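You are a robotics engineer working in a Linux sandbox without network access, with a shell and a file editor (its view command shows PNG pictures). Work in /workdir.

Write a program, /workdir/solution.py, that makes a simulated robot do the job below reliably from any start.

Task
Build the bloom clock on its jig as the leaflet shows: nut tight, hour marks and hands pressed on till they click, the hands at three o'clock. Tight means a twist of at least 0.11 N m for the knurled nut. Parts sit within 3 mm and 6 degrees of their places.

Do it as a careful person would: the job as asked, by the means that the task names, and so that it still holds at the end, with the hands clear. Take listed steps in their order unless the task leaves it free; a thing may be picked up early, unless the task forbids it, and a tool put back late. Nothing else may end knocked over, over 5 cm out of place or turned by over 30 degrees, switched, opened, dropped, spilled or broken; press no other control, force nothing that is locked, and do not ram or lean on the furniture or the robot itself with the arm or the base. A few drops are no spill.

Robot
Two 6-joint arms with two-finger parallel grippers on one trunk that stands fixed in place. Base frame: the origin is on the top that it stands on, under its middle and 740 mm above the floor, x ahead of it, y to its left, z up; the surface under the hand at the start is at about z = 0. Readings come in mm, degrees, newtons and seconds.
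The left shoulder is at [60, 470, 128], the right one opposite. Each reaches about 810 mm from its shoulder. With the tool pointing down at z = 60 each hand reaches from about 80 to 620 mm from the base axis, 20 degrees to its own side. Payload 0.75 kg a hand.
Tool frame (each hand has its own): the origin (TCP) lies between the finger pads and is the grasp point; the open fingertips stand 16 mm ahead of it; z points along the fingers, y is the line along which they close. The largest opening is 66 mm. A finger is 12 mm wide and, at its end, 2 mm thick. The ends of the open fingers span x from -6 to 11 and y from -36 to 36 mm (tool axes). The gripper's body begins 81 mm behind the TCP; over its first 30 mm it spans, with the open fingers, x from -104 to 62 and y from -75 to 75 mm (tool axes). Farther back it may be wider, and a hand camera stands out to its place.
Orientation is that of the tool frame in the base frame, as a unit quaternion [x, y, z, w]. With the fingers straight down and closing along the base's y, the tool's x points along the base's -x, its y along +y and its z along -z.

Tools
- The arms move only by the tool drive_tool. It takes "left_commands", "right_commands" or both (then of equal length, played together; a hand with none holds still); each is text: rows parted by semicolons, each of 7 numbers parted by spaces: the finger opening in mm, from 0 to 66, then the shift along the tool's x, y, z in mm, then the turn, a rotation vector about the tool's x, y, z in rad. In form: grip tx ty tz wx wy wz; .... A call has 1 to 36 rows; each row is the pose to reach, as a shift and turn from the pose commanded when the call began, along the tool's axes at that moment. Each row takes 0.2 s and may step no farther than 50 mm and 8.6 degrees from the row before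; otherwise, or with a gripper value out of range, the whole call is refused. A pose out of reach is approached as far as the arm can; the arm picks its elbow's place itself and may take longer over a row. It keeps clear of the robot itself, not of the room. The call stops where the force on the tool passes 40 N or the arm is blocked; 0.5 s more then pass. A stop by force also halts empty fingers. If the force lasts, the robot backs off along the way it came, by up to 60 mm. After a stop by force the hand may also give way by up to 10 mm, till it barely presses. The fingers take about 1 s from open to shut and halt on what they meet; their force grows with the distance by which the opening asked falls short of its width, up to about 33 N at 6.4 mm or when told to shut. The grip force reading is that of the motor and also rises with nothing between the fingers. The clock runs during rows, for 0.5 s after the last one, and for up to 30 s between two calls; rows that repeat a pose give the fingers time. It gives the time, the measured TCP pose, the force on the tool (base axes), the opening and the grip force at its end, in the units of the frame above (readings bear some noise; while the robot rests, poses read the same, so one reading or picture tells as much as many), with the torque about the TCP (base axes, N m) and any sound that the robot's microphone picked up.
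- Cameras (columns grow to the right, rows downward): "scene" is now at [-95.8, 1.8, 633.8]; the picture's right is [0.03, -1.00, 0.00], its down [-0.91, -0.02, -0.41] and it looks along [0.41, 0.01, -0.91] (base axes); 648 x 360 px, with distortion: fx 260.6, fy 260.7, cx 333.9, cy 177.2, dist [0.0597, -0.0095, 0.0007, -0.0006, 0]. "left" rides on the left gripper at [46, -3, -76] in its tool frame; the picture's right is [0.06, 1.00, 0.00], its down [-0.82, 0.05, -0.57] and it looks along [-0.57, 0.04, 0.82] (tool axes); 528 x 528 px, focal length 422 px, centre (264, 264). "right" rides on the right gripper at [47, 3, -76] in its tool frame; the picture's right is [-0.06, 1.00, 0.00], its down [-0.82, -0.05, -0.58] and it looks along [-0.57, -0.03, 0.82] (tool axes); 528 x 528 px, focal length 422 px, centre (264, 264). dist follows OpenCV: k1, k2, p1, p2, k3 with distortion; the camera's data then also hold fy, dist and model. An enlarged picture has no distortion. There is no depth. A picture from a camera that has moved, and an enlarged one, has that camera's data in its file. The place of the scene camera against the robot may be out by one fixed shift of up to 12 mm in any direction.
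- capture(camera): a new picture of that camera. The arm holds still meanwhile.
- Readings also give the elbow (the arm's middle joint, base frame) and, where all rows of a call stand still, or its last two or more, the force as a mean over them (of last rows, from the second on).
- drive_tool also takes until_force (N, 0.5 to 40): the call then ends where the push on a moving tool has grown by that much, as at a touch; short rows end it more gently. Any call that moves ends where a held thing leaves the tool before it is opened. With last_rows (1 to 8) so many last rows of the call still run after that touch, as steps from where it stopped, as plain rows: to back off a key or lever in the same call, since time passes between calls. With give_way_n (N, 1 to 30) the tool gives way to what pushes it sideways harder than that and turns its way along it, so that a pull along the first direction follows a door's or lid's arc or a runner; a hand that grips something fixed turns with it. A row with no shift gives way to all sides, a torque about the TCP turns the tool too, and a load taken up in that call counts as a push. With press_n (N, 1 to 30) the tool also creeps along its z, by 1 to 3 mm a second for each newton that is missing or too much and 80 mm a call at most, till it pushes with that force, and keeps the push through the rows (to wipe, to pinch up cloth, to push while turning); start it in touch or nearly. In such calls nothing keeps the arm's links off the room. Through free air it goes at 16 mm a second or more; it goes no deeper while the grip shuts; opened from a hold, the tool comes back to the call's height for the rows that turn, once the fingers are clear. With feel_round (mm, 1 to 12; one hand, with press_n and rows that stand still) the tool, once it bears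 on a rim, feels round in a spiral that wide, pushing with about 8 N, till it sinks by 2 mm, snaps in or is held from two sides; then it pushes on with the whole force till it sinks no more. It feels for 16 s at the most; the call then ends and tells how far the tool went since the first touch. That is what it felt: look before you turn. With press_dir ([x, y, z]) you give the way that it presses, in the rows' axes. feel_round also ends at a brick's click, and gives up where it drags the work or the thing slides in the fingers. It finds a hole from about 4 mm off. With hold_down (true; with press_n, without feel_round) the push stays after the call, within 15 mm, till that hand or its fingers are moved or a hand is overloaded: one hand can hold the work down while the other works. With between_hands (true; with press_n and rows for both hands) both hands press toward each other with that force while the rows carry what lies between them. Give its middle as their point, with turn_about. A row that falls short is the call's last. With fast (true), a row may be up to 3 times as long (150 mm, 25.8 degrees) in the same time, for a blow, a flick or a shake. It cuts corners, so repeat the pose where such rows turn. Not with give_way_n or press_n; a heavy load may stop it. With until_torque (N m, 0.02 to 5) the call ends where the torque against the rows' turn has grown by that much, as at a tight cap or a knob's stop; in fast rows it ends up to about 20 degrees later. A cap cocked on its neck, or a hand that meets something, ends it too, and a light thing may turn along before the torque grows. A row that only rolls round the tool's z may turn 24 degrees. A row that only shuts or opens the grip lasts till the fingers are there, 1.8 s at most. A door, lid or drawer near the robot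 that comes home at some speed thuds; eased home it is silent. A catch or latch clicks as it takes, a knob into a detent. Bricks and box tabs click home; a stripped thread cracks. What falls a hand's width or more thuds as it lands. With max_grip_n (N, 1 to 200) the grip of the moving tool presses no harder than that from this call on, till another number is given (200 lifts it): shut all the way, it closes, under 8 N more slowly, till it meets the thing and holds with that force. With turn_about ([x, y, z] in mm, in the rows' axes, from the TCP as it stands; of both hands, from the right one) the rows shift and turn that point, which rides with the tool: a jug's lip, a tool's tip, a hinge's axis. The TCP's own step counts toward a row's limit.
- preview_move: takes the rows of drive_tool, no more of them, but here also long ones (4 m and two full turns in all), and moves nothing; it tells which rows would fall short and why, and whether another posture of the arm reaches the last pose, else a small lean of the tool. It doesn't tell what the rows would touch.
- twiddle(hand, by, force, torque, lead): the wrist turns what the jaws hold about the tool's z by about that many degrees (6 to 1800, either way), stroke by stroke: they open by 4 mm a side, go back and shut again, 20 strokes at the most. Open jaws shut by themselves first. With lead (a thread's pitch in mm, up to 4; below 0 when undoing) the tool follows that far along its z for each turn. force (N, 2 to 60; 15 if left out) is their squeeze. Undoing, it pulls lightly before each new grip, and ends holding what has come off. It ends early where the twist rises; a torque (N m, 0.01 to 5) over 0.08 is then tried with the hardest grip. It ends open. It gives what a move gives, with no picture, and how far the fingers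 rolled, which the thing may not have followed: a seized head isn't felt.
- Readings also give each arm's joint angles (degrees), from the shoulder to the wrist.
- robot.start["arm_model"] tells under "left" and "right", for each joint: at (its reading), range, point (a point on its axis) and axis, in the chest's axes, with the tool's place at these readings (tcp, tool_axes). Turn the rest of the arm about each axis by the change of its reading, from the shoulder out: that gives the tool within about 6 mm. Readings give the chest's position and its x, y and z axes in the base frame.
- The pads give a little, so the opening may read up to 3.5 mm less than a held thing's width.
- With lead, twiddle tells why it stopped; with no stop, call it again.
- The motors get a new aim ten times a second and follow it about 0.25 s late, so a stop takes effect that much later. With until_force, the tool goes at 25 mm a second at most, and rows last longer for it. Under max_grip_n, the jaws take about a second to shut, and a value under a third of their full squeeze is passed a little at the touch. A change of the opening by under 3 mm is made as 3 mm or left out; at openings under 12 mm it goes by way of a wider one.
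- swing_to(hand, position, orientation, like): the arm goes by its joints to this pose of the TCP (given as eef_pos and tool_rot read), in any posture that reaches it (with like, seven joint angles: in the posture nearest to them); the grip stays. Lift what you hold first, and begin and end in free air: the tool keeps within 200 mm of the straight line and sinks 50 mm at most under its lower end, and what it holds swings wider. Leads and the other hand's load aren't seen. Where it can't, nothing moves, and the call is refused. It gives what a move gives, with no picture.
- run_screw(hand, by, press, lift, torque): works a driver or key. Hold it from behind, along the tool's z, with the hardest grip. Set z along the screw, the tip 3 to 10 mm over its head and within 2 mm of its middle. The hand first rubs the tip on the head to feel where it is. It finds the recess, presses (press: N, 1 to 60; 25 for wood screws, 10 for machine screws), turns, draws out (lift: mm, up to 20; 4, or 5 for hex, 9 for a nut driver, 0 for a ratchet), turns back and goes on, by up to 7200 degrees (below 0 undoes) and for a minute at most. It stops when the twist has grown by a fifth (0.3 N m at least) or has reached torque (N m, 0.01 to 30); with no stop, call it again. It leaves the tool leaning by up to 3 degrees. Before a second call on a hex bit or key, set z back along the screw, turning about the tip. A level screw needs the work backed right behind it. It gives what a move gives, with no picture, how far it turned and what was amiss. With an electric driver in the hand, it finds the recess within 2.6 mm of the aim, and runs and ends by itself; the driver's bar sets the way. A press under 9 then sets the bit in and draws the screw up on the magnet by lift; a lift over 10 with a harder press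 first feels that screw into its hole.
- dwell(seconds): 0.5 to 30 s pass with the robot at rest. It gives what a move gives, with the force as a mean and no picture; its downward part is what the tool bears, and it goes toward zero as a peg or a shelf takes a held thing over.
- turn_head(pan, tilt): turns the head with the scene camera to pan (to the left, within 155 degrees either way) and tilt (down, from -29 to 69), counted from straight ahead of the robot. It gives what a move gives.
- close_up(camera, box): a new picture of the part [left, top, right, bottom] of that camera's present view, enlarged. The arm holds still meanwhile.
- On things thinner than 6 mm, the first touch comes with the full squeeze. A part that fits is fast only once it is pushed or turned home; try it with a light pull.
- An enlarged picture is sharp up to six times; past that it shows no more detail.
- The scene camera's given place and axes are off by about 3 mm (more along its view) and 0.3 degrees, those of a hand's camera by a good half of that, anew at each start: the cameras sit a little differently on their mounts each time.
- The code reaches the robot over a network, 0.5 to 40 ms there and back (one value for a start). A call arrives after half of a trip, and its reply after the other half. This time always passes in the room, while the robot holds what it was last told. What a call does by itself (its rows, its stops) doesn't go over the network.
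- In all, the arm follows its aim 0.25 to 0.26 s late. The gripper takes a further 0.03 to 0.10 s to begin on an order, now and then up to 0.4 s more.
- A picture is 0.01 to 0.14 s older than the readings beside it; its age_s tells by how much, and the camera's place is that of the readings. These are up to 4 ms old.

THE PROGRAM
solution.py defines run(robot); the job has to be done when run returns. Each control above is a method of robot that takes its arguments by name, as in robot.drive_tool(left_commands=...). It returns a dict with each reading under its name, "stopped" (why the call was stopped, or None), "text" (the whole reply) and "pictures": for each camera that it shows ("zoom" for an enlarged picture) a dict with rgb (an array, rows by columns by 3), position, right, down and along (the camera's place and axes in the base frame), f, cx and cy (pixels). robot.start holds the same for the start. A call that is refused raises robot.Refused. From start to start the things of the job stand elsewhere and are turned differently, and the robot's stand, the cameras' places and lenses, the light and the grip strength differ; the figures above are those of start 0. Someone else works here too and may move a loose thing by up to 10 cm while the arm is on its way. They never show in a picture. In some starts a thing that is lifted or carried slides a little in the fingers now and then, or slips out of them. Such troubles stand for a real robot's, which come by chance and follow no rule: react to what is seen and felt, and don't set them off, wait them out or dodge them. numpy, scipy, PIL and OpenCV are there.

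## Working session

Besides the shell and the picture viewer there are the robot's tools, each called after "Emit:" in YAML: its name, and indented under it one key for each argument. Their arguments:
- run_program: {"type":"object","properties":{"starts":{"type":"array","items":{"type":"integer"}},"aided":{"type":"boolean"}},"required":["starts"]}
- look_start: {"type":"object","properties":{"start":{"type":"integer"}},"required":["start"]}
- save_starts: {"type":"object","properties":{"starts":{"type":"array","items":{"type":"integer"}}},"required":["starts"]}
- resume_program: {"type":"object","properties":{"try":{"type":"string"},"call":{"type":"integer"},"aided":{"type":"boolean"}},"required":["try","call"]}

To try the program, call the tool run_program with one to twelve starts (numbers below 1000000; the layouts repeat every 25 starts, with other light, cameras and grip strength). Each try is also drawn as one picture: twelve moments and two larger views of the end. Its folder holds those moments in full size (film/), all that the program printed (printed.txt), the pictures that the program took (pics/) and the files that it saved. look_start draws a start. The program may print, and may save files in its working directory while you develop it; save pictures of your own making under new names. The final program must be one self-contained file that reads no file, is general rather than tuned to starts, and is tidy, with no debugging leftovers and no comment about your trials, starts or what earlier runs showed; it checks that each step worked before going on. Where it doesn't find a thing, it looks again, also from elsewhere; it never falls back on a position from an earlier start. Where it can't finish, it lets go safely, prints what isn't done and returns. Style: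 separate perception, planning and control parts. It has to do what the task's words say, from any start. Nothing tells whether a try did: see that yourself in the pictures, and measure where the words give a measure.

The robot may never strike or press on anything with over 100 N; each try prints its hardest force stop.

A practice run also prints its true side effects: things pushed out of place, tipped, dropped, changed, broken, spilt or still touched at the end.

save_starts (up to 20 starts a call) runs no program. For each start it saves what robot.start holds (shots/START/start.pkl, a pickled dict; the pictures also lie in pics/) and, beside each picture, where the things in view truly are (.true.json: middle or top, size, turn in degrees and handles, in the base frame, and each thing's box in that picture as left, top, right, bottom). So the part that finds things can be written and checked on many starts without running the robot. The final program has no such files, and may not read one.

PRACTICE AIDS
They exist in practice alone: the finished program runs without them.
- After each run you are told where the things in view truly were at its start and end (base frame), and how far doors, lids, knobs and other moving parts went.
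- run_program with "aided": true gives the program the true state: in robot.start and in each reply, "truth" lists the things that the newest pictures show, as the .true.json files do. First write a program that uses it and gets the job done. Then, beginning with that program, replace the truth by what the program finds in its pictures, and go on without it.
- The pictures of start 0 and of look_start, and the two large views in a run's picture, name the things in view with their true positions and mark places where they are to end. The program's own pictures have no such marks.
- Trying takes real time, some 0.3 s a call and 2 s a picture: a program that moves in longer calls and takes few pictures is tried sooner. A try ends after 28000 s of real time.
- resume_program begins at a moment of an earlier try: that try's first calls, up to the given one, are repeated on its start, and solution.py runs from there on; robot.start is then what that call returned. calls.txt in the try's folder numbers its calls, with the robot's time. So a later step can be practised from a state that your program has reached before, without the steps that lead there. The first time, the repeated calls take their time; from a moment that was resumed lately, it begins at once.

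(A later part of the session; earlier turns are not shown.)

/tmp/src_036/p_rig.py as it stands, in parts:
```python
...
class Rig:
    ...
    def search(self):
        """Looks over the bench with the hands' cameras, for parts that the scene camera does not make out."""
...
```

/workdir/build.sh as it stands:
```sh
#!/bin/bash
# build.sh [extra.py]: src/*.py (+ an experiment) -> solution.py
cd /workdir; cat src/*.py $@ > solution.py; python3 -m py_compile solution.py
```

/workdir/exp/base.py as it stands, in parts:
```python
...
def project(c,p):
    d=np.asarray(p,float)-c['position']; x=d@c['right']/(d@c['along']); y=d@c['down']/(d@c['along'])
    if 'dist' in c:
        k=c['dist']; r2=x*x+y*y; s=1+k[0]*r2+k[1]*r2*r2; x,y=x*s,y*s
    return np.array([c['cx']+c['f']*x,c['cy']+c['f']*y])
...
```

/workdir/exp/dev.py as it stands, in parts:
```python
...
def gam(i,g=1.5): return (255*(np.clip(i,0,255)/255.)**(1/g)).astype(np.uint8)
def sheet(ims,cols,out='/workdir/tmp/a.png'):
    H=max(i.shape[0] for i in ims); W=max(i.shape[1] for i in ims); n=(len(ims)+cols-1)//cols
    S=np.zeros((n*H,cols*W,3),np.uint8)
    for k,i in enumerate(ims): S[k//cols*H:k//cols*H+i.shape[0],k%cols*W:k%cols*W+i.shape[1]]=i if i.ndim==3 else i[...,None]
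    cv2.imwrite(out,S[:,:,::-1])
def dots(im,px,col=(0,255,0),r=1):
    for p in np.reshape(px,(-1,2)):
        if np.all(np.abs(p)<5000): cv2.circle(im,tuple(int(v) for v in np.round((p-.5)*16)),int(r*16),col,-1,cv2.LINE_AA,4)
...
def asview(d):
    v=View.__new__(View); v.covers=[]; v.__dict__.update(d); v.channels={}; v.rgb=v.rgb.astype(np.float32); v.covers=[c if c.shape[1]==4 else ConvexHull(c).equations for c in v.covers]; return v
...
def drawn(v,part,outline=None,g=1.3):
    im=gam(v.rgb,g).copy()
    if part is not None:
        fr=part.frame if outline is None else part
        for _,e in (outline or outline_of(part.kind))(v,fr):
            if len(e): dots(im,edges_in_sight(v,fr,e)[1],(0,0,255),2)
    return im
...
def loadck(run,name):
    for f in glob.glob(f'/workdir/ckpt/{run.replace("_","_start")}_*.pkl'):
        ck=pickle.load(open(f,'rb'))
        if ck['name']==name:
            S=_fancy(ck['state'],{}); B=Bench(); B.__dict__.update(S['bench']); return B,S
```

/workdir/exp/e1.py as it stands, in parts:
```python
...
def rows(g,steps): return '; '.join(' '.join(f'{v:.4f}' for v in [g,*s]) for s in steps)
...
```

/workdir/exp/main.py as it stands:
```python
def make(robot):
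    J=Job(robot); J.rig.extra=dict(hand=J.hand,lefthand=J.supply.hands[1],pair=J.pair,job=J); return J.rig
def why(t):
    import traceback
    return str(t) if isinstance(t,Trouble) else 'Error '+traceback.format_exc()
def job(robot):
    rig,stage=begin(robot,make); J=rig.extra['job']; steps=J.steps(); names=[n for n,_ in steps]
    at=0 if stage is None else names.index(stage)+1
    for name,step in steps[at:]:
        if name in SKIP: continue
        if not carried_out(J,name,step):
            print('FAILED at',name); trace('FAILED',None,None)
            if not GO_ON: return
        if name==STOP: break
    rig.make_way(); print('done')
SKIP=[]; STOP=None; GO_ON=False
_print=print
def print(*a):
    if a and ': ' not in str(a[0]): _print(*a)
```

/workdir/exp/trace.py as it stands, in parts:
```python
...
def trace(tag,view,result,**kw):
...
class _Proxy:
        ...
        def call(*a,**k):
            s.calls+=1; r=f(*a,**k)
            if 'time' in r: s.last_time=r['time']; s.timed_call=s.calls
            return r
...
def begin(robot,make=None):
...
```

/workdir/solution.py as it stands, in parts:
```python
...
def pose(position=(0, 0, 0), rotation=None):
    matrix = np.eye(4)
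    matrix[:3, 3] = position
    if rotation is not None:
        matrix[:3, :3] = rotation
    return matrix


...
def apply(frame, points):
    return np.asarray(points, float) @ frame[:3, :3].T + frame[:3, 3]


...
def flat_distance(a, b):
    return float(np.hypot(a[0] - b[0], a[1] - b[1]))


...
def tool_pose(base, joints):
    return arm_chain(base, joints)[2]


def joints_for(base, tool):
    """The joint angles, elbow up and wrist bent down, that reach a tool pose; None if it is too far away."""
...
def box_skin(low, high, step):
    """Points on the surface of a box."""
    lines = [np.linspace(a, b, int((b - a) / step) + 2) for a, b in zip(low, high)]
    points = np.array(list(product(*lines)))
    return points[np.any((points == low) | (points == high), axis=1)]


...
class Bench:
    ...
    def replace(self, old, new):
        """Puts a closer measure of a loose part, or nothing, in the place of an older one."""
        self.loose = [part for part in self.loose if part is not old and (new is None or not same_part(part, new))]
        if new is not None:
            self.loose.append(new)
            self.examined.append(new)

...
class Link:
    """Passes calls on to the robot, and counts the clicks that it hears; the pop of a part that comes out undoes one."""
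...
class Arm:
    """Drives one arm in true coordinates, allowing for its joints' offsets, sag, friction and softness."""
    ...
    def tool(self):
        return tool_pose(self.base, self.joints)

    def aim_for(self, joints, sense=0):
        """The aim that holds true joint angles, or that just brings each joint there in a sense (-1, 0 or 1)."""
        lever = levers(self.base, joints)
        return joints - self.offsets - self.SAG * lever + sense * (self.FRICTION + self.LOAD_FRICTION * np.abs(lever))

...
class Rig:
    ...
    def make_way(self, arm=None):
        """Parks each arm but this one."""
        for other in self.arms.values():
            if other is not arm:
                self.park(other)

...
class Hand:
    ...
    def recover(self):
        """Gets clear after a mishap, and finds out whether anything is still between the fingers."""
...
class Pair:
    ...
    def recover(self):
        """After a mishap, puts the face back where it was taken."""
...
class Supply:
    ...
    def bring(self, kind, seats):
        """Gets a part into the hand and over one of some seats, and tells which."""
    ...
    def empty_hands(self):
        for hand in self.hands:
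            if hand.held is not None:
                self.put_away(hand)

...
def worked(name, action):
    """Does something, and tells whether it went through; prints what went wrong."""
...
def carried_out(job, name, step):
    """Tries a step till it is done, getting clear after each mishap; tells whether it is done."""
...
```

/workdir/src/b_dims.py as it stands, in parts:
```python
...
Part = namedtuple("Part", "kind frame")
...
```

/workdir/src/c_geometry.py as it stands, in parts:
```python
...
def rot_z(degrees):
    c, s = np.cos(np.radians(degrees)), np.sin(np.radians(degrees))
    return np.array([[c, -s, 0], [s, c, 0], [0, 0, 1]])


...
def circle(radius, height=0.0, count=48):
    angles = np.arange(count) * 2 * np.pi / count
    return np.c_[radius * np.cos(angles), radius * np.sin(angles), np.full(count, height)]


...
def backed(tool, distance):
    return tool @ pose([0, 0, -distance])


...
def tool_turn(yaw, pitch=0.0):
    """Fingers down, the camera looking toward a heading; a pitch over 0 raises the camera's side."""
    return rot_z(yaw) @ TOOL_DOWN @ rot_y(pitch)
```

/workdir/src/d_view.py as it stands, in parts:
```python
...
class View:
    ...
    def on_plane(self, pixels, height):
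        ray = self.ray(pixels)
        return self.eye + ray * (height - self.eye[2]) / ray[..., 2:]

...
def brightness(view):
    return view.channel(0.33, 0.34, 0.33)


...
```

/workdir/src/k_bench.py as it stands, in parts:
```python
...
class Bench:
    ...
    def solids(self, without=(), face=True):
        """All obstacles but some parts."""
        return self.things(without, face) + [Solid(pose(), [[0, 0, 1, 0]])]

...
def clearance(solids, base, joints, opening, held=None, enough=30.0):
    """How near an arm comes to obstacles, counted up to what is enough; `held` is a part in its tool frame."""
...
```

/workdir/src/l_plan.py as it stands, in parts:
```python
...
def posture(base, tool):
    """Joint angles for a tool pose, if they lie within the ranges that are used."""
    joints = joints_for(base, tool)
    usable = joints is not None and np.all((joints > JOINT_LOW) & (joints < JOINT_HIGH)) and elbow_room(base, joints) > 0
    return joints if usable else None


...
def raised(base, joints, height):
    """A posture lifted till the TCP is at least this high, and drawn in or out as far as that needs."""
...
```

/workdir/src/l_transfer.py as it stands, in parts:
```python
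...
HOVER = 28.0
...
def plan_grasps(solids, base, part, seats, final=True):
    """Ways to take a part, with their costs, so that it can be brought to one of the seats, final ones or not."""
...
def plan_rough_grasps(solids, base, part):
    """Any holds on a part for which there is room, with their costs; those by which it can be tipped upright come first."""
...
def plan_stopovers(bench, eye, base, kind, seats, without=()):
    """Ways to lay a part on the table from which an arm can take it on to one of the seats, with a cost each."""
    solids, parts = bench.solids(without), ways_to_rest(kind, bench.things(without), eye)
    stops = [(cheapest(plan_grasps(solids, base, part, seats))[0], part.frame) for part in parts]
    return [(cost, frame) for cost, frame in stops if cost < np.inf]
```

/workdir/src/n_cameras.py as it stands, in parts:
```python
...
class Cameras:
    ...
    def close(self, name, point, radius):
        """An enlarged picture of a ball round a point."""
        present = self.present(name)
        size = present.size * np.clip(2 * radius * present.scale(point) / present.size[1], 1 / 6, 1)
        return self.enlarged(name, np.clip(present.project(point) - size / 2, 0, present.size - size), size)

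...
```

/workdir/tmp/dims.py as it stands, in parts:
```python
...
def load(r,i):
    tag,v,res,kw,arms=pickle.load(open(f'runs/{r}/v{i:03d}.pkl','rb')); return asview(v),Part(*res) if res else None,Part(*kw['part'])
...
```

```bash
cd /workdir; mkdir -p ckpt; cat > exp/mh.py <<'EOF'
_reaches=Arm.reaches
def _rl(self,tool):
    ok=_reaches(self,tool)
    if flat_distance(tool[:3, 3], self.base[:3, 3]) <= 260:
        j=joints_for(self.base,tool); rd=tool_pose(self.stated_base,self.aim_for(j))
        Q=apply(rd,box_skin((-42,-78,-105),(42,78,-26),6)); k=np.hypot(*(Q[:,:2]-self.stated_base[:2,3]).T).min()
        trace('reaches',None,None,ok=ok,keep=k,tcp=tool[:3,3],read=rd[:3,3],z=rd[:3,2],q=j,aim=self.aim_for(j))
    return ok
Arm.reaches=_rl
_call=Link.call
def _cl(self,name,**a):
    r=_call(self,name,**a)
    if name=='preview_move': open('trace.txt','a').write('   '+r['text'].replace('\n',' / ')[:600]+'\n')
    return r
Link.call=_cl
def job(robot):
    rig,stage=begin(robot,make); J=rig.extra['job']
    if stage is None: carried_out(J,'finding the kit',J.find_kit)
    a=rig.arms['right']; trace('cal',None,None,base=a.base[:3,3],off=a.offsets)
    seats=[(0,pose([*rig.bench.jig[:2,3],83.3]))]
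    for k in range(2):
        if worked('bring',lambda:J.supply.bring('minute hand',seats)): break
        J.recover()
    J.supply.empty_hands(); rig.make_way()
EOF
./build.sh exp/trace.py exp/main.py exp/mh.py
```

```text
(no output)
```

Emit:
run_program:
  starts: [23]

```text
start 23: the program ran to its end; ended at 404 s after 254 calls; force stops 0; side effects: none; picture: runs/057_start23/film.png
truly, at the start (base frame, mm): clock movement middle [162.0, -142.0, 25.0], turned 5.0 degrees; rubber washer middle [408.0, -421.0, 23.0], turned -95.0 degrees; painted clock face middle [307.0, 114.0, 48.0], turned -99.0 degrees; knurled nut middle [279.0, -262.0, 5.0], turned 157.0 degrees; large hour mark middle [444.0, -214.0, 7.0], turned 172.0 degrees; small hour mark middle [409.0, -219.0, 7.0], turned -94.0 degrees; large hour mark middle [453.0, -314.0, 14.0], turned -95.0 degrees; small hour mark middle [154.0, -302.0, 7.0], turned 71.0 degrees; large hour mark middle [450.0, -350.0, 14.0], turned -95.0 degrees; small hour mark middle [237.0, -245.0, 7.0], turned -93.0 degrees; large hour mark middle [447.0, -386.0, 14.0], turned -95.0 degrees; small hour mark middle [411.0, -383.0, 14.0], turned -95.0 degrees; hour hand middle [138.0, -360.0, 4.0], turned -25.0 degrees; minute hand middle [185.0, -494.0, 4.0], turned -35.0 degrees; oak frame strip middle [358.0, 465.0, 11.0], turned 0.0 degrees; oak frame strip middle [362.0, 413.0, 11.0], turned -179.0 degrees
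truly, at the end (base frame, mm): clock movement middle [162.0, -142.0, 25.0], turned 5.0 degrees; rubber washer middle [408.0, -421.0, 23.0], turned -95.0 degrees; painted clock face middle [307.0, 114.0, 48.0], turned -99.0 degrees; knurled nut middle [279.0, -262.0, 5.0], turned 157.0 degrees; large hour mark middle [444.0, -214.0, 7.0], turned 172.0 degrees; small hour mark middle [409.0, -219.0, 7.0], turned -94.0 degrees; small hour mark middle [283.0, -214.0, 7.0], turned -117.0 degrees; large hour mark middle [453.0, -314.0, 14.0], turned -95.0 degrees; small hour mark middle [154.0, -302.0, 7.0], turned 71.0 degrees; large hour mark middle [450.0, -350.0, 14.0], turned -95.0 degrees; large hour mark middle [447.0, -386.0, 14.0], turned -95.0 degrees; small hour mark middle [411.0, -383.0, 14.0], turned -95.0 degrees; hour hand middle [138.0, -360.0, 4.0], turned -25.0 degrees; minute hand middle [185.0, -494.0, 4.0], turned -35.0 degrees; oak frame strip middle [358.0, 361.0, 11.0], turned -1.0 degrees; oak frame strip middle [362.0, 413.0, 11.0], turned -179.0 degrees
```

```bash
cd /workdir; cut -c1-420 runs/057_start23/trace.txt | head -60
```

```text
  0 t=138 jig d=[-0.54 -0.15 -0.06] share=0.91
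== checkpoint finding the kit call 84 t=139.2
  1 t=138 cal base=[  59.69 -466.96  127.66] off=[ 2.05  0.23 -0.35 -5.53  1.44  3.34]
  2 t=142 survey n=[8. 4. 1. 1. 1. 1. 1.] board=[ 411.65 -346.67   -4.42]
   every row is in reach
  3 t=142 reaches ok=1.0 keep=120.03 tcp=[ 195.99 -500.77   99.38] read=[ 204.95 -491.38   99.4 ] z=[-0.42  0.24 -0.88] q=[-14.6  -13.45 136.03   0.53  87.62   0.13] aim=[-16.65 -14.18 136.12   6.05  86.24  -3.21]
  4 t=147 examine minute hand [ 164.07 -518.7     0.  ] tilt 0.0 [(0.93, 'mi', 0), (0.93, 'mi', 0), (0.93, 'mi', 0), (0.59, 'ho', 0), ('free', 0.93, 0.93, (-0.6))] d=[-2.45  2.34  0.  ] [ 0.    0.   -2.49]
  5 t=147 awkward p=[ 164.07 -518.7     0.  ] axis=[0. 0. 1.]
   every row is in reach
  6 t=147 reaches ok=1.0 keep=126.59 tcp=[ 142.67 -345.65   99.38] read=[ 133.97 -336.95  100.33] z=[-0.33 -0.34 -0.88] q=[ 57.21 -12.73 134.86  -1.13  87.54  -2.52] aim=[ 55.17 -13.48 134.94   4.39  86.16  -5.86]
  7 t=151 examine hour hand [ 116.27 -352.8     0.  ] tilt 0.0 [(0.88, 'ho', 0), (0.88, 'ho', 0), (0.88, 'ho', 0), (0.88, 'ho', 0), ('free', 0.88, 0.89, (0.1))] d=[-0.77 -0.08  0.  ] [0.   0.   0.22]
   right hand would fall short: row 7 (row 7: the arm would meet the robot's body; short by 87.0 mm and 2.0 degrees; another posture of the arm reaches the last pose)
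  8 t=151 reaches ok=0.0 keep=101.59 tcp=[ 172.4  -521.73   17.76] read=[ 182.4  -514.68   17.02] z=[-0.33  0.23 -0.92] q=[-23.65  -6.94 148.38  -1.38  63.78  -2.85] aim=[-25.69  -7.64 148.54   4.14  62.38  -6.19]
   right hand would fall short: row 7 (row 7: the arm would meet the robot's body; short by 86.0 mm and 2.0 degrees; another posture of the arm reaches the last pose)
  9 t=151 reaches ok=0.0 keep=107.57 tcp=[ 173.63 -522.18   16.99] read=[ 183.49 -514.37   15.93] z=[-0.43  0.27 -0.86] q=[-23.27  -0.63 144.64  -1.56  68.21  -2.39] aim=[-25.31  -1.39 144.82   3.96  66.83  -5.73]
   right hand would fall short: row 7 (row 7: the arm would meet the robot's body; short by 87.0 mm and 2.0 degrees; another posture of the arm reaches the last pose)
 10 t=151 reaches ok=0.0 keep=101.59 tcp=[ 172.4  -521.73   17.76] read=[ 182.4  -514.68   17.02] z=[-0.33  0.23 -0.92] q=[-23.65  -6.94 148.38  -1.38  63.78  -2.85] aim=[-25.69  -7.64 148.54   4.14  62.38  -6.19]
   right hand would fall short: row 7 (row 7: the arm would meet the robot's body; short by 87.0 mm and 2.0 degrees; another posture of the arm reaches the last pose)
 11 t=151 reaches ok=0.0 keep=113.76 tcp=[ 174.76 -522.59   16.01] read=[ 184.42 -514.11   14.7 ] z=[-0.52  0.31 -0.8 ] q=[-22.98   5.51 141.02  -1.69  72.69  -2.04] aim=[-25.02   4.68 141.22   3.83  71.32  -5.38]
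   right hand would fall short: row 7 (row 7: the arm would meet the robot's body; short by 86.0 mm and 2.0 degrees; another posture of the arm reaches the last pose)
 12 t=151 reaches ok=0.0 keep=107.57 tcp=[ 173.63 -522.18   16.99] read=[ 183.49 -514.37   15.93] z=[-0.43  0.27 -0.86] q=[-23.27  -0.63 144.64  -1.56  68.21  -2.39] aim=[-25.31  -1.39 144.82   3.96  66.83  -5.73]
   right hand would fall short: row 7 (row 7: the arm would meet the robot's body; short by 87.0 mm and 2.0 degrees; another posture of the arm reaches the last pose)
 13 t=151 reaches ok=0.0 keep=113.76 tcp=[ 174.76 -522.59   16.01] read=[ 184.42 -514.11   14.7 ] z=[-0.52  0.31 -0.8 ] q=[-22.98   5.51 141.02  -1.69  72.69  -2.04] aim=[-25.02   4.68 141.22   3.83  71.32  -5.38]
 14 t=168 survey n=[8. 4. 1. 1. 1. 1. 1.] board=[ 411.61 -346.65   -4.44]
 15 t=168 awkward p=[ 164.07 -518.7     0.  ] axis=[0. 0. 1.]
   right hand would fall short: row 7 (row 7: the arm would meet the robot's body; short by 88.0 mm and 2.0 degrees; another posture of the arm reaches the last pose)
 16 t=168 reaches ok=0.0 keep=101.59 tcp=[ 172.4  -521.73   17.76] read=[ 182.4  -514.68   17.02] z=[-0.33  0.23 -0.92] q=[-23.65  -6.94 148.38  -1.38  63.78  -2.85] aim=[-25.69  -7.64 148.54   4.14  62.38  -6.19]
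   right hand would fall short: row 7 (row 7: the arm would meet the robot's body; short by 88.0 mm and 2.0 degrees; another posture of the arm reaches the last pose)
 17 t=168 reaches ok=0.0 keep=107.57 tcp=[ 173.63 -522.18   16.99] read=[ 183.49 -514.37   15.93] z=[-0.43  0.27 -0.86] q=[-23.27  -0.63 144.64  -1.56  68.21  -2.39] aim=[-25.31  -1.39 144.82   3.96  66.83  -5.73]
   right hand would fall short: row 7 (row 7: the arm would meet the robot's body; short by 88.0 mm and 2.0 degrees; another posture of the arm reaches the last pose)
 18 t=168 reaches ok=0.0 keep=101.59 tcp=[ 172.4  -521.73   17.76] read=[ 182.4  -514.68   17.02] z=[-0.33  0.23 -0.92] q=[-23.65  -6.94 148.38  -1.38  63.78  -2.85] aim=[-25.69  -7.64 148.54   4.14  62.38  -6.19]
   right hand would fall short: row 7 (row 7: the arm would meet the robot's body; short by 88.0 mm and 2.0 degrees; another posture of the arm reaches the last pose)
 19 t=168 reaches ok=0.0 keep=113.76 tcp=[ 174.76 -522.59   16.01] read=[ 184.42 -514.11   14.7 ] z=[-0.52  0.31 -0.8 ] q=[-22.98   5.51 141.02  -1.69  72.69  -2.04] aim=[-25.02   4.68 141.22   3.83  71.32  -5.38]
   right hand would fall short: row 7 (row 7: the arm would meet the robot's body; short by 88.0 mm and 2.0 degrees; another posture of the arm reaches the last pose)
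 20 t=168 reaches ok=0.0 keep=107.57 tcp=[ 173.63 -522.18   16.99] read=[ 183.49 -514.37   15.93] z=[-0.43  0.27 -0.86] q=[-23.27  -0.63 144.64  -1.56  68.21  -2.39] aim=[-25.31  -1.39 144.82   3.96  66.83  -5.73]
   right hand would fall short: row 7 (row 7: the arm would meet the robot's body; short by 88.0 mm and 2.0 degrees; another posture of the arm reaches the last pose)
 21 t=168 reaches ok=0.0 keep=113.76 tcp=[ 174.76 -522.59   16.01] read=[ 184.42 -514.11   14.7 ] z=[-0.52  0.31 -0.8 ] q=[-22.98   5.51 141.02  -1.69  72.69  -2.04] aim=[-25.02   4.68 141.22   3.83  71.32  -5.38]
 22 t=188 search at=[ 150. -200.] n=0.0
 23 t=193 search at=[ 330. -200.] n=0.0
 24 t=201 search at=[ 480. -200.] n=0.0
   every row is in reach
 25 t=201 reaches ok=1.0 keep=123.23 tcp=[ 164.   -366.    220.23] read=[ 158.3  -358.19  221.31] z=[-0.4  -0.25 -0.88] q=[ 44.04 -21.38 117.95  -0.17 113.2   -1.08] aim=[ 42.   -22.09 117.98   5.35 111.82  -4.42]
 26 t=207 search at=[ 150. -380.] n=2.0
 27 t=210 search at=[ 330. -380.] n=0.0
 28 t=215 search at=[ 480. -380.] n=0.0
 29 t=221 search at=[150. -20.] n=0.0
 30 t=230 search at=[330. -20.] n=0.0
 31 t=237 search at=[480. -20.] n=0.0
 32 t=244 search at=[150. 160.] n=0.0
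 33 t=248 search at=[330. 160.] n=0.0
 34 t=258 search at=[480. 160.] n=0.0
   every row is in reach
 35 t=258 reaches ok=1.0 keep=89.68 tcp=[ 169.8  -520.    220.23] read=[ 176.19 -511.83  217.45] z=[-0.45  0.1  -0.89] q=[-14.63 -26.56 122.29  -7.55 113.45 -15.95] aim=[-16.68 -27.18 122.32  -2.08 112.07 -19.29]
 36 t=266 search at=[ 150. -520.] n=2.0
 37 t=269 search at=[ 330. -520.] n=0.0
 38 t=273 search at=[ 480. -520.] n=0.0
 39 t=273 TROUBLE why=no minute hand can be taken
 40 t=278 survey n=[8. 4. 1. 1. 1. 1. 1.] board=[ 411.63 -346.65   -4.41]
 41 t=278 awkward p=[ 164.07 -518.7     0.  ] axis=[0. 0. 1.]
   right hand would fall short: row 7 (row 7: the arm would meet the robot's body; short by 88.0 mm and 2.0 degrees; another posture of the arm reaches the last pose)
```

```bash
cd /workdir; cat > exp/mh2.py <<'EOF'
import re
def job(robot):
    rig,stage=begin(robot,make); a=rig.arms['right']; B=a.stated_base
    def T(bear,r,z,pitch,roll=0): return pose(B[:3,3]*[1,1,0]+rot_z(bear)@[r,0,z],tool_turn(bear,-pitch)@rot_z(roll))
    def pv(tools):
        aims=[joints_for(B,t) for t in tools]; aims=[*np.linspace(a.aim,aims[0],6),*aims[1:]]
        return rig.link.call('preview_move',right_commands=a.rows(aims))['text']
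    for grip in (26,):
      a.grip=grip
      for bear in (-23,20):
        for pitch in (0,25,39,50):
            for z in (15,45,75,105,135,165,200):
                t=pv([T(bear,280,z,pitch)]+[T(bear,r,z,pitch) for r in range(200,79,-5)])
                m=re.search(r'row (\d+): ([^;]*); short by ([\d.]+)',t)
                print(grip,bear,pitch,z,'ok' if not m else (200-5*(int(m[1])-7)+float(m[3]),m[2]))
      for pitch in (25,39):
        print(pv([T(-23,130,200,pitch),T(-23,130,15,pitch)]))
        print(pv([T(-23,130,z,pitch) for z in range(200,14,-10)]))
        print(pv([T(-23,230,100,pitch),T(-23,130,15,pitch)]))
print=_print
EOF
./build.sh exp/trace.py exp/main.py exp/mh2.py
```

```text
(no output)
```

Emit:
resume_program:
  try: "057_start23"
  call: 84

```text
start 23: the program ran to its end; ended at 141 s after 62 calls; force stops 0; side effects: none; picture: runs/058_start23/film.png
truly, at the start (base frame, mm): clock movement middle [162.0, -142.0, 25.0], turned 5.0 degrees; rubber washer middle [408.0, -421.0, 23.0], turned -95.0 degrees; painted clock face middle [307.0, 114.0, 48.0], turned -99.0 degrees; knurled nut middle [279.0, -262.0, 5.0], turned 157.0 degrees; large hour mark middle [444.0, -214.0, 7.0], turned 172.0 degrees; small hour mark middle [409.0, -219.0, 7.0], turned -94.0 degrees; large hour mark middle [453.0, -314.0, 14.0], turned -95.0 degrees; small hour mark middle [154.0, -302.0, 7.0], turned 71.0 degrees; large hour mark middle [450.0, -350.0, 14.0], turned -95.0 degrees; small hour mark middle [237.0, -245.0, 7.0], turned -93.0 degrees; large hour mark middle [447.0, -386.0, 14.0], turned -95.0 degrees; small hour mark middle [411.0, -383.0, 14.0], turned -95.0 degrees; hour hand middle [138.0, -360.0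, 4.0], turned -25.0 degrees; minute hand middle [185.0, -494.0, 4.0], turned -35.0 degrees; oak frame strip middle [358.0, 465.0, 11.0], turned 0.0 degrees; oak frame strip middle [362.0, 413.0, 11.0], turned -179.0 degrees
truly, at the end (base frame, mm): clock movement middle [162.0, -142.0, 25.0], turned 5.0 degrees; rubber washer middle [408.0, -421.0, 23.0], turned -95.0 degrees; painted clock face middle [307.0, 114.0, 48.0], turned -99.0 degrees; knurled nut middle [279.0, -262.0, 5.0], turned 157.0 degrees; large hour mark middle [444.0, -214.0, 7.0], turned 172.0 degrees; small hour mark middle [409.0, -219.0, 7.0], turned -94.0 degrees; large hour mark middle [453.0, -314.0, 14.0], turned -95.0 degrees; small hour mark middle [154.0, -302.0, 7.0], turned 71.0 degrees; large hour mark middle [450.0, -350.0, 14.0], turned -95.0 degrees; large hour mark middle [447.0, -386.0, 14.0], turned -95.0 degrees; hour hand middle [138.0, -360.0, 4.0], turned -25.0 degrees; minute hand middle [185.0, -494.0, 4.0], turned -35.0 degrees; pin holder middle [414.0, -346.0, 13.0], turned -95.0 degrees; oak frame strip middle [358.0, 361.0, 11.0], turned -1.0 degrees; oak frame strip middle [362.0, 413.0, 11.0], turned -179.0 degrees; oak frame strip middle [362.0, 309.0, 11.0], turned -180.0 degrees
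e arm would meet the robot's body")
26 -23 50 200 (127.0, "the arm would meet the robot's body")
26 20 0 15 (143.0, "the arm would meet the robot's body")
26 20 0 45 (133.0, "the arm would meet the robot's body")
26 20 0 75 (127.0, "the arm would meet the robot's body")
26 20 0 105 ok
26 20 0 135 ok
26 20 0 165 ok
26 20 0 200 ok
26 20 25 15 (207.0, "the arm would meet the robot's body")
26 20 25 45 (161.0, "the arm would meet the robot's body")
26 20 25 75 (134.0, "the arm would meet the robot's body")
26 20 25 105 (100.0, "the arm would meet the robot's body")
26 20 25 135 ok
26 20 25 165 ok
26 20 25 200 ok
26 20 39 15 (217.0, "the arm would meet the robot's body")
26 20 39 45 (217.0, "the arm would meet the robot's body")
26 20 39 75 (166.0, "the arm would meet the robot's body")
26 20 39 105 (131.0, "the arm would meet the robot's body")
26 20 39 135 (114.0, "the arm would meet the robot's body")
26 20 39 165 (102.0, "the arm would meet the robot's body")
26 20 39 200 (84.0, "the arm would meet the robot's body")
26 20 50 15 (280.0, 'joint 4, 6 at its end (1 is at the shoulder)')
26 20 50 45 (229.0, "the arm would meet the robot's body")
26 20 50 75 (221.0, "the arm would meet the robot's body")
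26 20 50 105 (163.0, "the arm would meet the robot's body")
26 20 50 135 (149.0, "the arm would meet the robot's body")
26 20 50 165 (140.0, "the arm would meet the robot's body")
26 20 50 200 (126.0, "the arm would meet the robot's body")
right hand would fall short: row 7 (row 7: the arm would meet the robot's body; short by 66.0 mm and 0.0 degrees; no clear posture reaches the last pose from here)
right hand would fall short: row 18, 19, 20, 21, 22, 23, 24 (row 18: the arm would meet the robot's body; short by 4.0 mm and 0.0 degrees; no clear posture reaches the last pose from here)
right hand would fall short: row 7 (row 7: the arm would meet the robot's body; short by 44.0 mm and 0.0 degrees; no clear posture reaches the last pose from here)
right hand would fall short: row 7 (row 7: the arm would meet the robot's body; short by 90.0 mm and 0.0 degrees; no clear posture reaches the last pose from here)
right hand would fall short: row 16, 17, 18, 19, 20, 21, 22, 23, 24 (row 16: the arm would meet the robot's body; short by 9.0 mm and 0.0 degrees; no clear posture reaches the last pose from here)
right hand would fall short: row 7 (row 7: the arm would meet the robot's body; short by 76.0 mm and 0.0 degrees; no clear posture reaches the last pose from here)
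```

```bash
cd /workdir; cat runs/058_start23/printed.txt | head -30 | cut -c1-40 | paste - - - - - - -; cat > exp/mh2.py <<'EOF'
import re
def job(robot):
    rig,stage=begin(robot,make); a=rig.arms['right']; B=a.stated_base; out=open('out.txt','w')
    def T(bear,r,z,pitch,roll=0): return pose(B[:3,3]*[1,1,0]+rot_z(bear)@[r,0,z],tool_turn(bear,pitch)@rot_z(roll))
    def pv(tools):
        aims=[joints_for(B,t) for t in tools]; aims=[*np.linspace(a.aim,aims[0],6),*aims[1:]]
        return rig.link.call('preview_move',right_commands=a.rows(aims))['text']
    for grip,bear,roll in ((26,-23,0),(50,-23,0),(26,20,0),(26,-23,165),(26,-23,15),(26,-23,-15)):
        a.grip=grip
        for pitch in (10,25,32,39,46,55):
            res=[]
            for z in (15,45,75,105,135):
                t=pv([T(bear,280,z,pitch,roll)]+[T(bear,r,z,pitch,roll) for r in range(200,79,-5)])
                m=re.search(r'row (\d+): ([^;]*); short by ([\d.]+)',t)
                res.append('ok' if not m else f'{200-5*(int(m[1])-7)+float(m[3])}{"" if "body" in m[2] else m[2][:12]}')
            print(grip,bear,roll,pitch,res,file=out)
    a.grip=26
    for pitch in (25,39):
        print(pv([T(-23,130,200,pitch),T(-23,130,15,pitch)]),file=out)
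        print(pv([T(-23,130,z,pitch) for z in range(200,14,-10)]),file=out)
        print(pv([T(-23,230,100,pitch),T(-23,130,15,pitch)]),file=out)
    out.close()
print=_print
EOF
./build.sh exp/trace.py exp/main.py exp/mh2.py
```

```text
resumed /workdir/ckpt/057_start23_84_139	26 -23 0 15 (169.0, "the arm would meet 	26 -23 0 45 (136.0, "the arm would meet 	26 -23 0 75 (129.0, "the arm would meet 	26 -23 0 105 ok	26 -23 0 135 ok	26 -23 0 165 ok
26 -23 0 200 ok	26 -23 25 15 (210.0, "the arm would meet	26 -23 25 45 (161.0, "the arm would meet	26 -23 25 75 (136.0, "the arm would meet	26 -23 25 105 (116.0, "the arm would mee	26 -23 25 135 ok	26 -23 25 165 ok
26 -23 25 200 ok	26 -23 39 15 (220.0, "the arm would meet	26 -23 39 45 (220.0, "the arm would meet	26 -23 39 75 (166.0, "the arm would meet	26 -23 39 105 (131.0, "the arm would mee	26 -23 39 135 (115.0, "the arm would mee	26 -23 39 165 (103.0, "the arm would mee
26 -23 39 200 (85.0, "the arm would meet	26 -23 50 15 (271.0, 'joint 4, 6 at its 	26 -23 50 45 (223.0, "the arm would meet	26 -23 50 75 (224.0, "the arm would meet	26 -23 50 105 (163.0, "the arm would mee	26 -23 50 135 (149.0, "the arm would mee	26 -23 50 165 (141.0, "the arm would mee
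26 -23 50 200 (127.0, "the arm would mee	26 20 0 15 (143.0, "the arm would meet t					
```

Emit:
resume_program:
  try: "057_start23"
  call: 84

```text
start 23: the program ran to its end; ended at 145 s after 186 calls; force stops 0; side effects: none; picture: runs/059_start23/film.png
truly, at the start (base frame, mm): clock movement middle [162.0, -142.0, 25.0], turned 5.0 degrees; rubber washer middle [408.0, -421.0, 23.0], turned -95.0 degrees; painted clock face middle [307.0, 114.0, 48.0], turned -99.0 degrees; knurled nut middle [279.0, -262.0, 5.0], turned 157.0 degrees; large hour mark middle [444.0, -214.0, 7.0], turned 172.0 degrees; small hour mark middle [409.0, -219.0, 7.0], turned -94.0 degrees; large hour mark middle [453.0, -314.0, 14.0], turned -95.0 degrees; small hour mark middle [154.0, -302.0, 7.0], turned 71.0 degrees; large hour mark middle [450.0, -350.0, 14.0], turned -95.0 degrees; small hour mark middle [237.0, -245.0, 7.0], turned -93.0 degrees; large hour mark middle [447.0, -386.0, 14.0], turned -95.0 degrees; small hour mark middle [411.0, -383.0, 14.0], turned -95.0 degrees; hour hand middle [138.0, -360.0, 4.0], turned -25.0 degrees; minute hand middle [185.0, -494.0, 4.0], turned -35.0 degrees; oak frame strip middle [358.0, 465.0, 11.0], turned 0.0 degrees; oak frame strip middle [362.0, 413.0, 11.0], turned -179.0 degrees
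truly, at the end (base frame, mm): clock movement middle [162.0, -142.0, 25.0], turned 5.0 degrees; rubber washer middle [408.0, -421.0, 23.0], turned -95.0 degrees; painted clock face middle [307.0, 114.0, 48.0], turned -99.0 degrees; knurled nut middle [279.0, -262.0, 5.0], turned 157.0 degrees; large hour mark middle [444.0, -214.0, 7.0], turned 172.0 degrees; small hour mark middle [409.0, -219.0, 7.0], turned -94.0 degrees; large hour mark middle [453.0, -314.0, 14.0], turned -95.0 degrees; small hour mark middle [154.0, -302.0, 7.0], turned 71.0 degrees; large hour mark middle [450.0, -350.0, 14.0], turned -95.0 degrees; large hour mark middle [447.0, -386.0, 14.0], turned -95.0 degrees; hour hand middle [138.0, -360.0, 4.0], turned -25.0 degrees; minute hand middle [185.0, -494.0, 4.0], turned -35.0 degrees; pin holder middle [414.0, -346.0, 13.0], turned -95.0 degrees; oak frame strip middle [358.0, 361.0, 11.0], turned -1.0 degrees; oak frame strip middle [362.0, 413.0, 11.0], turned -179.0 degrees; oak frame strip middle [362.0, 309.0, 11.0], turned -180.0 degrees
resumed /workdir/ckpt/057_start23_84_139.2.pkl 139.2
```

```bash
cd /workdir; cat runs/059_start23/out.txt
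```

```text
26 -23 0 10 ['132.0', '127.0', '128.0', 'ok', 'ok']
26 -23 0 25 ['122.0', '131.0', '131.0', 'ok', 'ok']
26 -23 0 32 ['120.0', '132.0', '133.0', 'ok', 'ok']
26 -23 0 39 ['118.0', '134.0', '134.0', '83.0', 'ok']
26 -23 0 46 ['116.0', '134.0', '134.0', '83.0', 'ok']
26 -23 0 55 ['114.0', '134.0', '135.0', 'ok', 'ok']
50 -23 0 10 ['132.0', '127.0', '128.0', 'ok', 'ok']
50 -23 0 25 ['122.0', '131.0', '131.0', 'ok', 'ok']
50 -23 0 32 ['120.0', '132.0', '133.0', 'ok', 'ok']
50 -23 0 39 ['118.0', '134.0', '134.0', '83.0', 'ok']
50 -23 0 46 ['116.0', '134.0', '134.0', '83.0', 'ok']
50 -23 0 55 ['114.0', '134.0', '135.0', 'ok', 'ok']
26 20 0 10 ['132.0', '127.0', '127.0', 'ok', 'ok']
26 20 0 25 ['121.0', '131.0', '130.0', 'ok', 'ok']
26 20 0 32 ['120.0', '132.0', '132.0', 'ok', 'ok']
26 20 0 39 ['117.0', '133.0', '133.0', '83.0', 'ok']
26 20 0 46 ['115.0', '134.0', '134.0', '83.0', 'ok']
26 20 0 55 ['113.0', '134.0', '134.0', 'ok', 'ok']
26 -23 165 10 ['228.0joint 6 at i', '228.0joint 6 at i', '227.0joint 6 at i', '227.0joint 6 at i', '226.0joint 6 at i']
26 -23 165 25 ['228.0joint 6 at i', '227.0joint 6 at i', '227.0joint 6 at i', '227.0joint 6 at i', '226.0joint 6 at i']
26 -23 165 32 ['228.0joint 6 at i', '228.0joint 6 at i', '227.0joint 6 at i', '227.0joint 6 at i', '227.0joint 6 at i']
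26 -23 165 39 ['230.0joint 6 at i', '228.0joint 6 at i', '228.0joint 6 at i', '227.0joint 6 at i', '227.0joint 6 at i']
26 -23 165 46 ['229.0joint 6 at i', '229.0joint 6 at i', '227.0joint 6 at i', '227.0joint 6 at i', '226.0joint 6 at i']
26 -23 165 55 ['229.0joint 6 at i', '228.0joint 6 at i', '227.0joint 6 at i', '227.0joint 6 at i', '226.0joint 6 at i']
26 -23 15 10 ['142.0', '135.0', '135.0', 'ok', 'ok']
26 -23 15 25 ['130.0', '138.0', '138.0', '108.0', 'ok']
26 -23 15 32 ['129.0', '139.0', '139.0', '111.0', 'ok']
26 -23 15 39 ['127.0', '139.0', '139.0', '113.0', 'ok']
26 -23 15 46 ['126.0', '139.0', '139.0', '113.0', 'ok']
26 -23 15 55 ['124.0', '139.0', '139.0', 'ok', 'ok']
26 -23 -15 10 ['137.0', '130.0', '131.0', '86.0', 'ok']
26 -23 -15 25 ['125.0', '133.0', '133.0', '113.0', 'ok']
26 -23 -15 32 ['123.0', '134.0', '134.0', '116.0', 'ok']
26 -23 -15 39 ['122.0', '134.0', '134.0', '118.0', 'ok']
26 -23 -15 46 ['121.0', '134.0', '134.0', '118.0', 'ok']
26 -23 -15 55 ['119.0', '134.0', '134.0', '84.0', 'ok']
right hand would fall short: row 7 (row 7: the arm would meet the robot's body; short by 81.0 mm and 0.0 degrees; another posture of the arm reaches the last pose)
right hand would fall short: row 17, 18, 19, 20, 21, 22, 23, 24 (row 17: the arm would meet the robot's body; short by 8.0 mm and 0.0 degrees; another posture of the arm reaches the last pose)
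every row is in reach
right hand would fall short: row 7 (row 7: the arm would meet the robot's body; short by 79.0 mm and 0.0 degrees; another posture of the arm reaches the last pose)
right hand would fall short: row 17, 18, 19, 20, 21, 22, 23, 24 (row 17: the arm would meet the robot's body; short by 5.0 mm and 0.0 degrees; another posture of the arm reaches the last pose)
every row is in reach
```

```bash
cd /workdir; cat > tmp/mh.py <<'EOF'
exec(open('/workdir/exp/dev.py').read())
B,S=loadck('057_23','finding the kit')
base=S['right']['base']; eye=np.array([-95,0,633.])
part=Part('minute hand',pose([164.07,-518.7,0],rot_z(55))); B.loose=[p for p in B.loose if p.kind!='minute hand']+[part]
seats=[(0,pose([358,-111,83.3]))]
def rad(t): return flat_distance(t[:3,3],base[:3,3])
def show(name,gs,n=12):
    print(name)
    for c,g in islice(gs,n):
        t=part.frame@g.tool; j=posture(base,t)
        h=posture(base,backed(t,HOVER)); up=raised(base,h,130)
        print(round(c,1),round(g.opening,1),'z',t[:3,2],j.round(),'r',round(rad(t),1),[round(rad(tool_pose(base,q))) for q in np.linspace(h,up,5)],'clear',round(clearance(B.solids([part]),base,j,g.opening+2),1))
t=time.time()
show('final',plan_grasps(B.solids([part]),base,part,seats))
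stops=plan_stopovers(B,eye,base,part.kind,seats,[part])
show('relay',plan_grasps(B.solids([part]),base,part,stops,final=False))
show('rough',plan_rough_grasps(B.solids([part]),base,part))
print(time.time()-t)
tag,v,res,kw,arms=pickle.load(open('runs/057_start23/v004.pkl','rb')); v=asview(v)
im=drawn(v,Part(*res)); dots(im,v.project(circle(103,0,180)+[60,-470,0]),(255,0,0),2); dots(im,v.project(circle(103,20,180)+[60,-470,0]),(0,255,0),2); sheet([im],1)
EOF
python3 tmp/mh.py
```

```text
final
relay
6.1 26 z [-0.4   0.14 -0.91] [-24.  -7. 148.  -1.  64.  -3.] r 125.3 [137, 140, 141, 140, 137] clear 0.9
7.3 26 z [-0.5   0.18 -0.85] [-23.  -1. 145.  -2.  68.  -2.] r 126.6 [141, 144, 145, 144, 141] clear 1.0
8.3 20 z [-0.4   0.14 -0.91] [-24.  -7. 148.  -1.  64.  -3.] r 125.3 [137, 140, 141, 140, 137] clear 0.8
8.7 26 z [-0.59  0.22 -0.78] [-23.   6. 141.  -2.  73.  -2.] r 127.8 [145, 148, 149, 148, 145] clear 1.2
9.5 20 z [-0.5   0.18 -0.85] [-23.  -1. 145.  -2.  68.  -2.] r 126.6 [141, 144, 145, 144, 141] clear 0.9
10.9 20 z [-0.59  0.22 -0.78] [-23.   6. 141.  -2.  73.  -2.] r 127.8 [145, 148, 149, 148, 145] clear 1.1
rough
14.062395334243774
```

View /workdir/tmp/a.png

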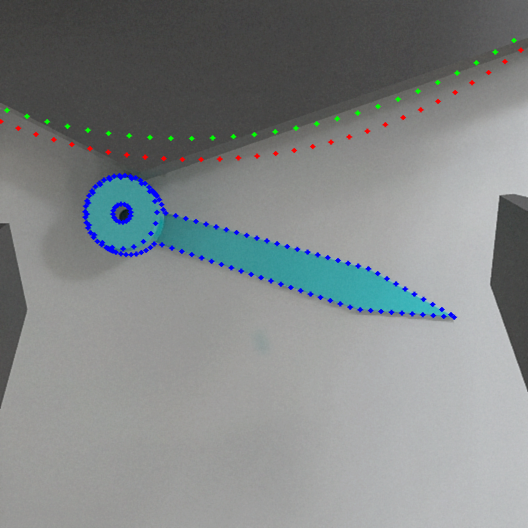

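```bash
cd /workdir; cat > tmp/foot.py <<'EOF'
exec(open('/workdir/exp/dev.py').read())
tag,v,res,kw,arms=pickle.load(open('runs/057_start23/v004.pkl','rb')); v=asview(v)
im=gam(v.rgb,2.2); sheet([cv2.resize(im[:260],None,fx=2.4,fy=2.4,interpolation=cv2.INTER_CUBIC)],1)
L=brightness(v)
for col in (10,40,70,200,260,320,400,480):
    p=L[:200,col-2:col+3].mean(1); d=np.diff(cv2.GaussianBlur(p[:,None],(0,0),1.0)[:,0])
    idx=[i for i in range(2,len(d)-2) if d[i]>1.0 and d[i]>=d[i-1] and d[i]>d[i+1]]
    print(col,[(i+1,round(float(d[i]),1),(v.on_plane([col+.5,i+1],0)[:2]-[59.69,-466.96]).round(1)) for i in idx])
print(v.eye)
EOF
python3 tmp/foot.py
```

```text
10 [(61, 1.0, array([ 69.2, -63.7])), (108, 5.5, array([ 77.4, -66.6])), (112, 2.5, array([ 78.1, -66.9])), (142, 1.2, array([ 83.4, -68.8])), (151, 1.3, array([ 85. , -69.3])), (182, 2.0, array([ 90.6, -71.3])), (189, 1.2, array([ 91.8, -71.7]))]
40 [(123, 5.5, array([ 81.9, -62. ])), (127, 4.7, array([ 82.6, -62.3])), (149, 1.2, array([ 86.5, -63.7])), (183, 1.0, array([ 92.6, -65.8])), (197, 1.6, array([ 95.1, -66.7]))]
70 [(37, 1.1, array([ 68.7, -51.3])), (138, 3.1, array([ 86.4, -57.5])), (142, 4.9, array([ 87.1, -57.7]))]
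200 [(83, 1.0, array([ 84.7, -30.4])), (151, 2.8, array([ 96.7, -34.5])), (161, 6.3, array([ 98.5, -35.1])), (172, 2.4, array([100.4, -35.7])), (175, 2.0, array([101. , -35.9])), (179, 1.7, array([101.7, -36.1])), (185, 1.3, array([102.8, -36.5])), (191, 1.3, array([103.9, -36.9]))]
260 [(27, 1.1, array([ 78.5, -16.4])), (125, 1.0, array([ 95.7, -22. ])), (131, 3.2, array([ 96.8, -22.4])), (141, 7.8, array([ 98.6, -23. ])), (147, 1.5, array([ 99.6, -23.3])), (152, 2.3, array([100.5, -23.6])), (155, 1.9, array([101.1, -23.8])), (160, 1.2, array([102. , -24.1])), (164, 1.2, array([102.7, -24.3]))]
320 [(98, 1.2, array([94.6, -9.6])), (104, 1.2, array([ 95.7, -10. ])), (110, 2.7, array([ 96.7, -10.3])), (120, 7.1, array([ 98.5, -10.9])), (127, 1.2, array([ 99.7, -11.3])), (132, 2.1, array([100.6, -11.6])), (135, 2.0, array([101.2, -11.7])), (156, 1.4, array([104.9, -12.9])), (173, 1.1, array([107.9, -13.9]))]
400 [(76, 1.0, array([95.6,  6. ])), (82, 3.6, array([96.6,  5.6])), (92, 5.8, array([98.4,  5.1])), (98, 1.7, array([99.4,  4.7])), (105, 2.6, array([100.7,   4.4])), (113, 1.7, array([102.1,   3.9])), (142, 1.1, array([107.2,   2.3])), (160, 1.0, array([110.4,   1.3])), (175, 1.5, array([113.1,   0.5])), (181, 1.1, array([114.2,   0.1]))]
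480 [(19, 1.4, array([90.4, 23.3])), (64, 5.7, array([98.3, 20.9])), (71, 1.9, array([99.5, 20.5])), (77, 2.1, array([100.6,  20.2])), (86, 1.7, array([102.1,  19.7])), (105, 1.2, array([105.5,  18.7])), (112, 1.4, array([106.7,  18.3])), (118, 2.7, array([107.8,  18. ])), (122, 2.3, array([108.5,  17.8])), (128, 1.6, array([109.6,  17.4])), (160, 1.4, array([115.3,  15.7])), (186, 1.4, array([119.9,  14.3])), (193, 1.3, array([121.2,  13.9]))]
[ 194.88 -497.97  190.67]
```

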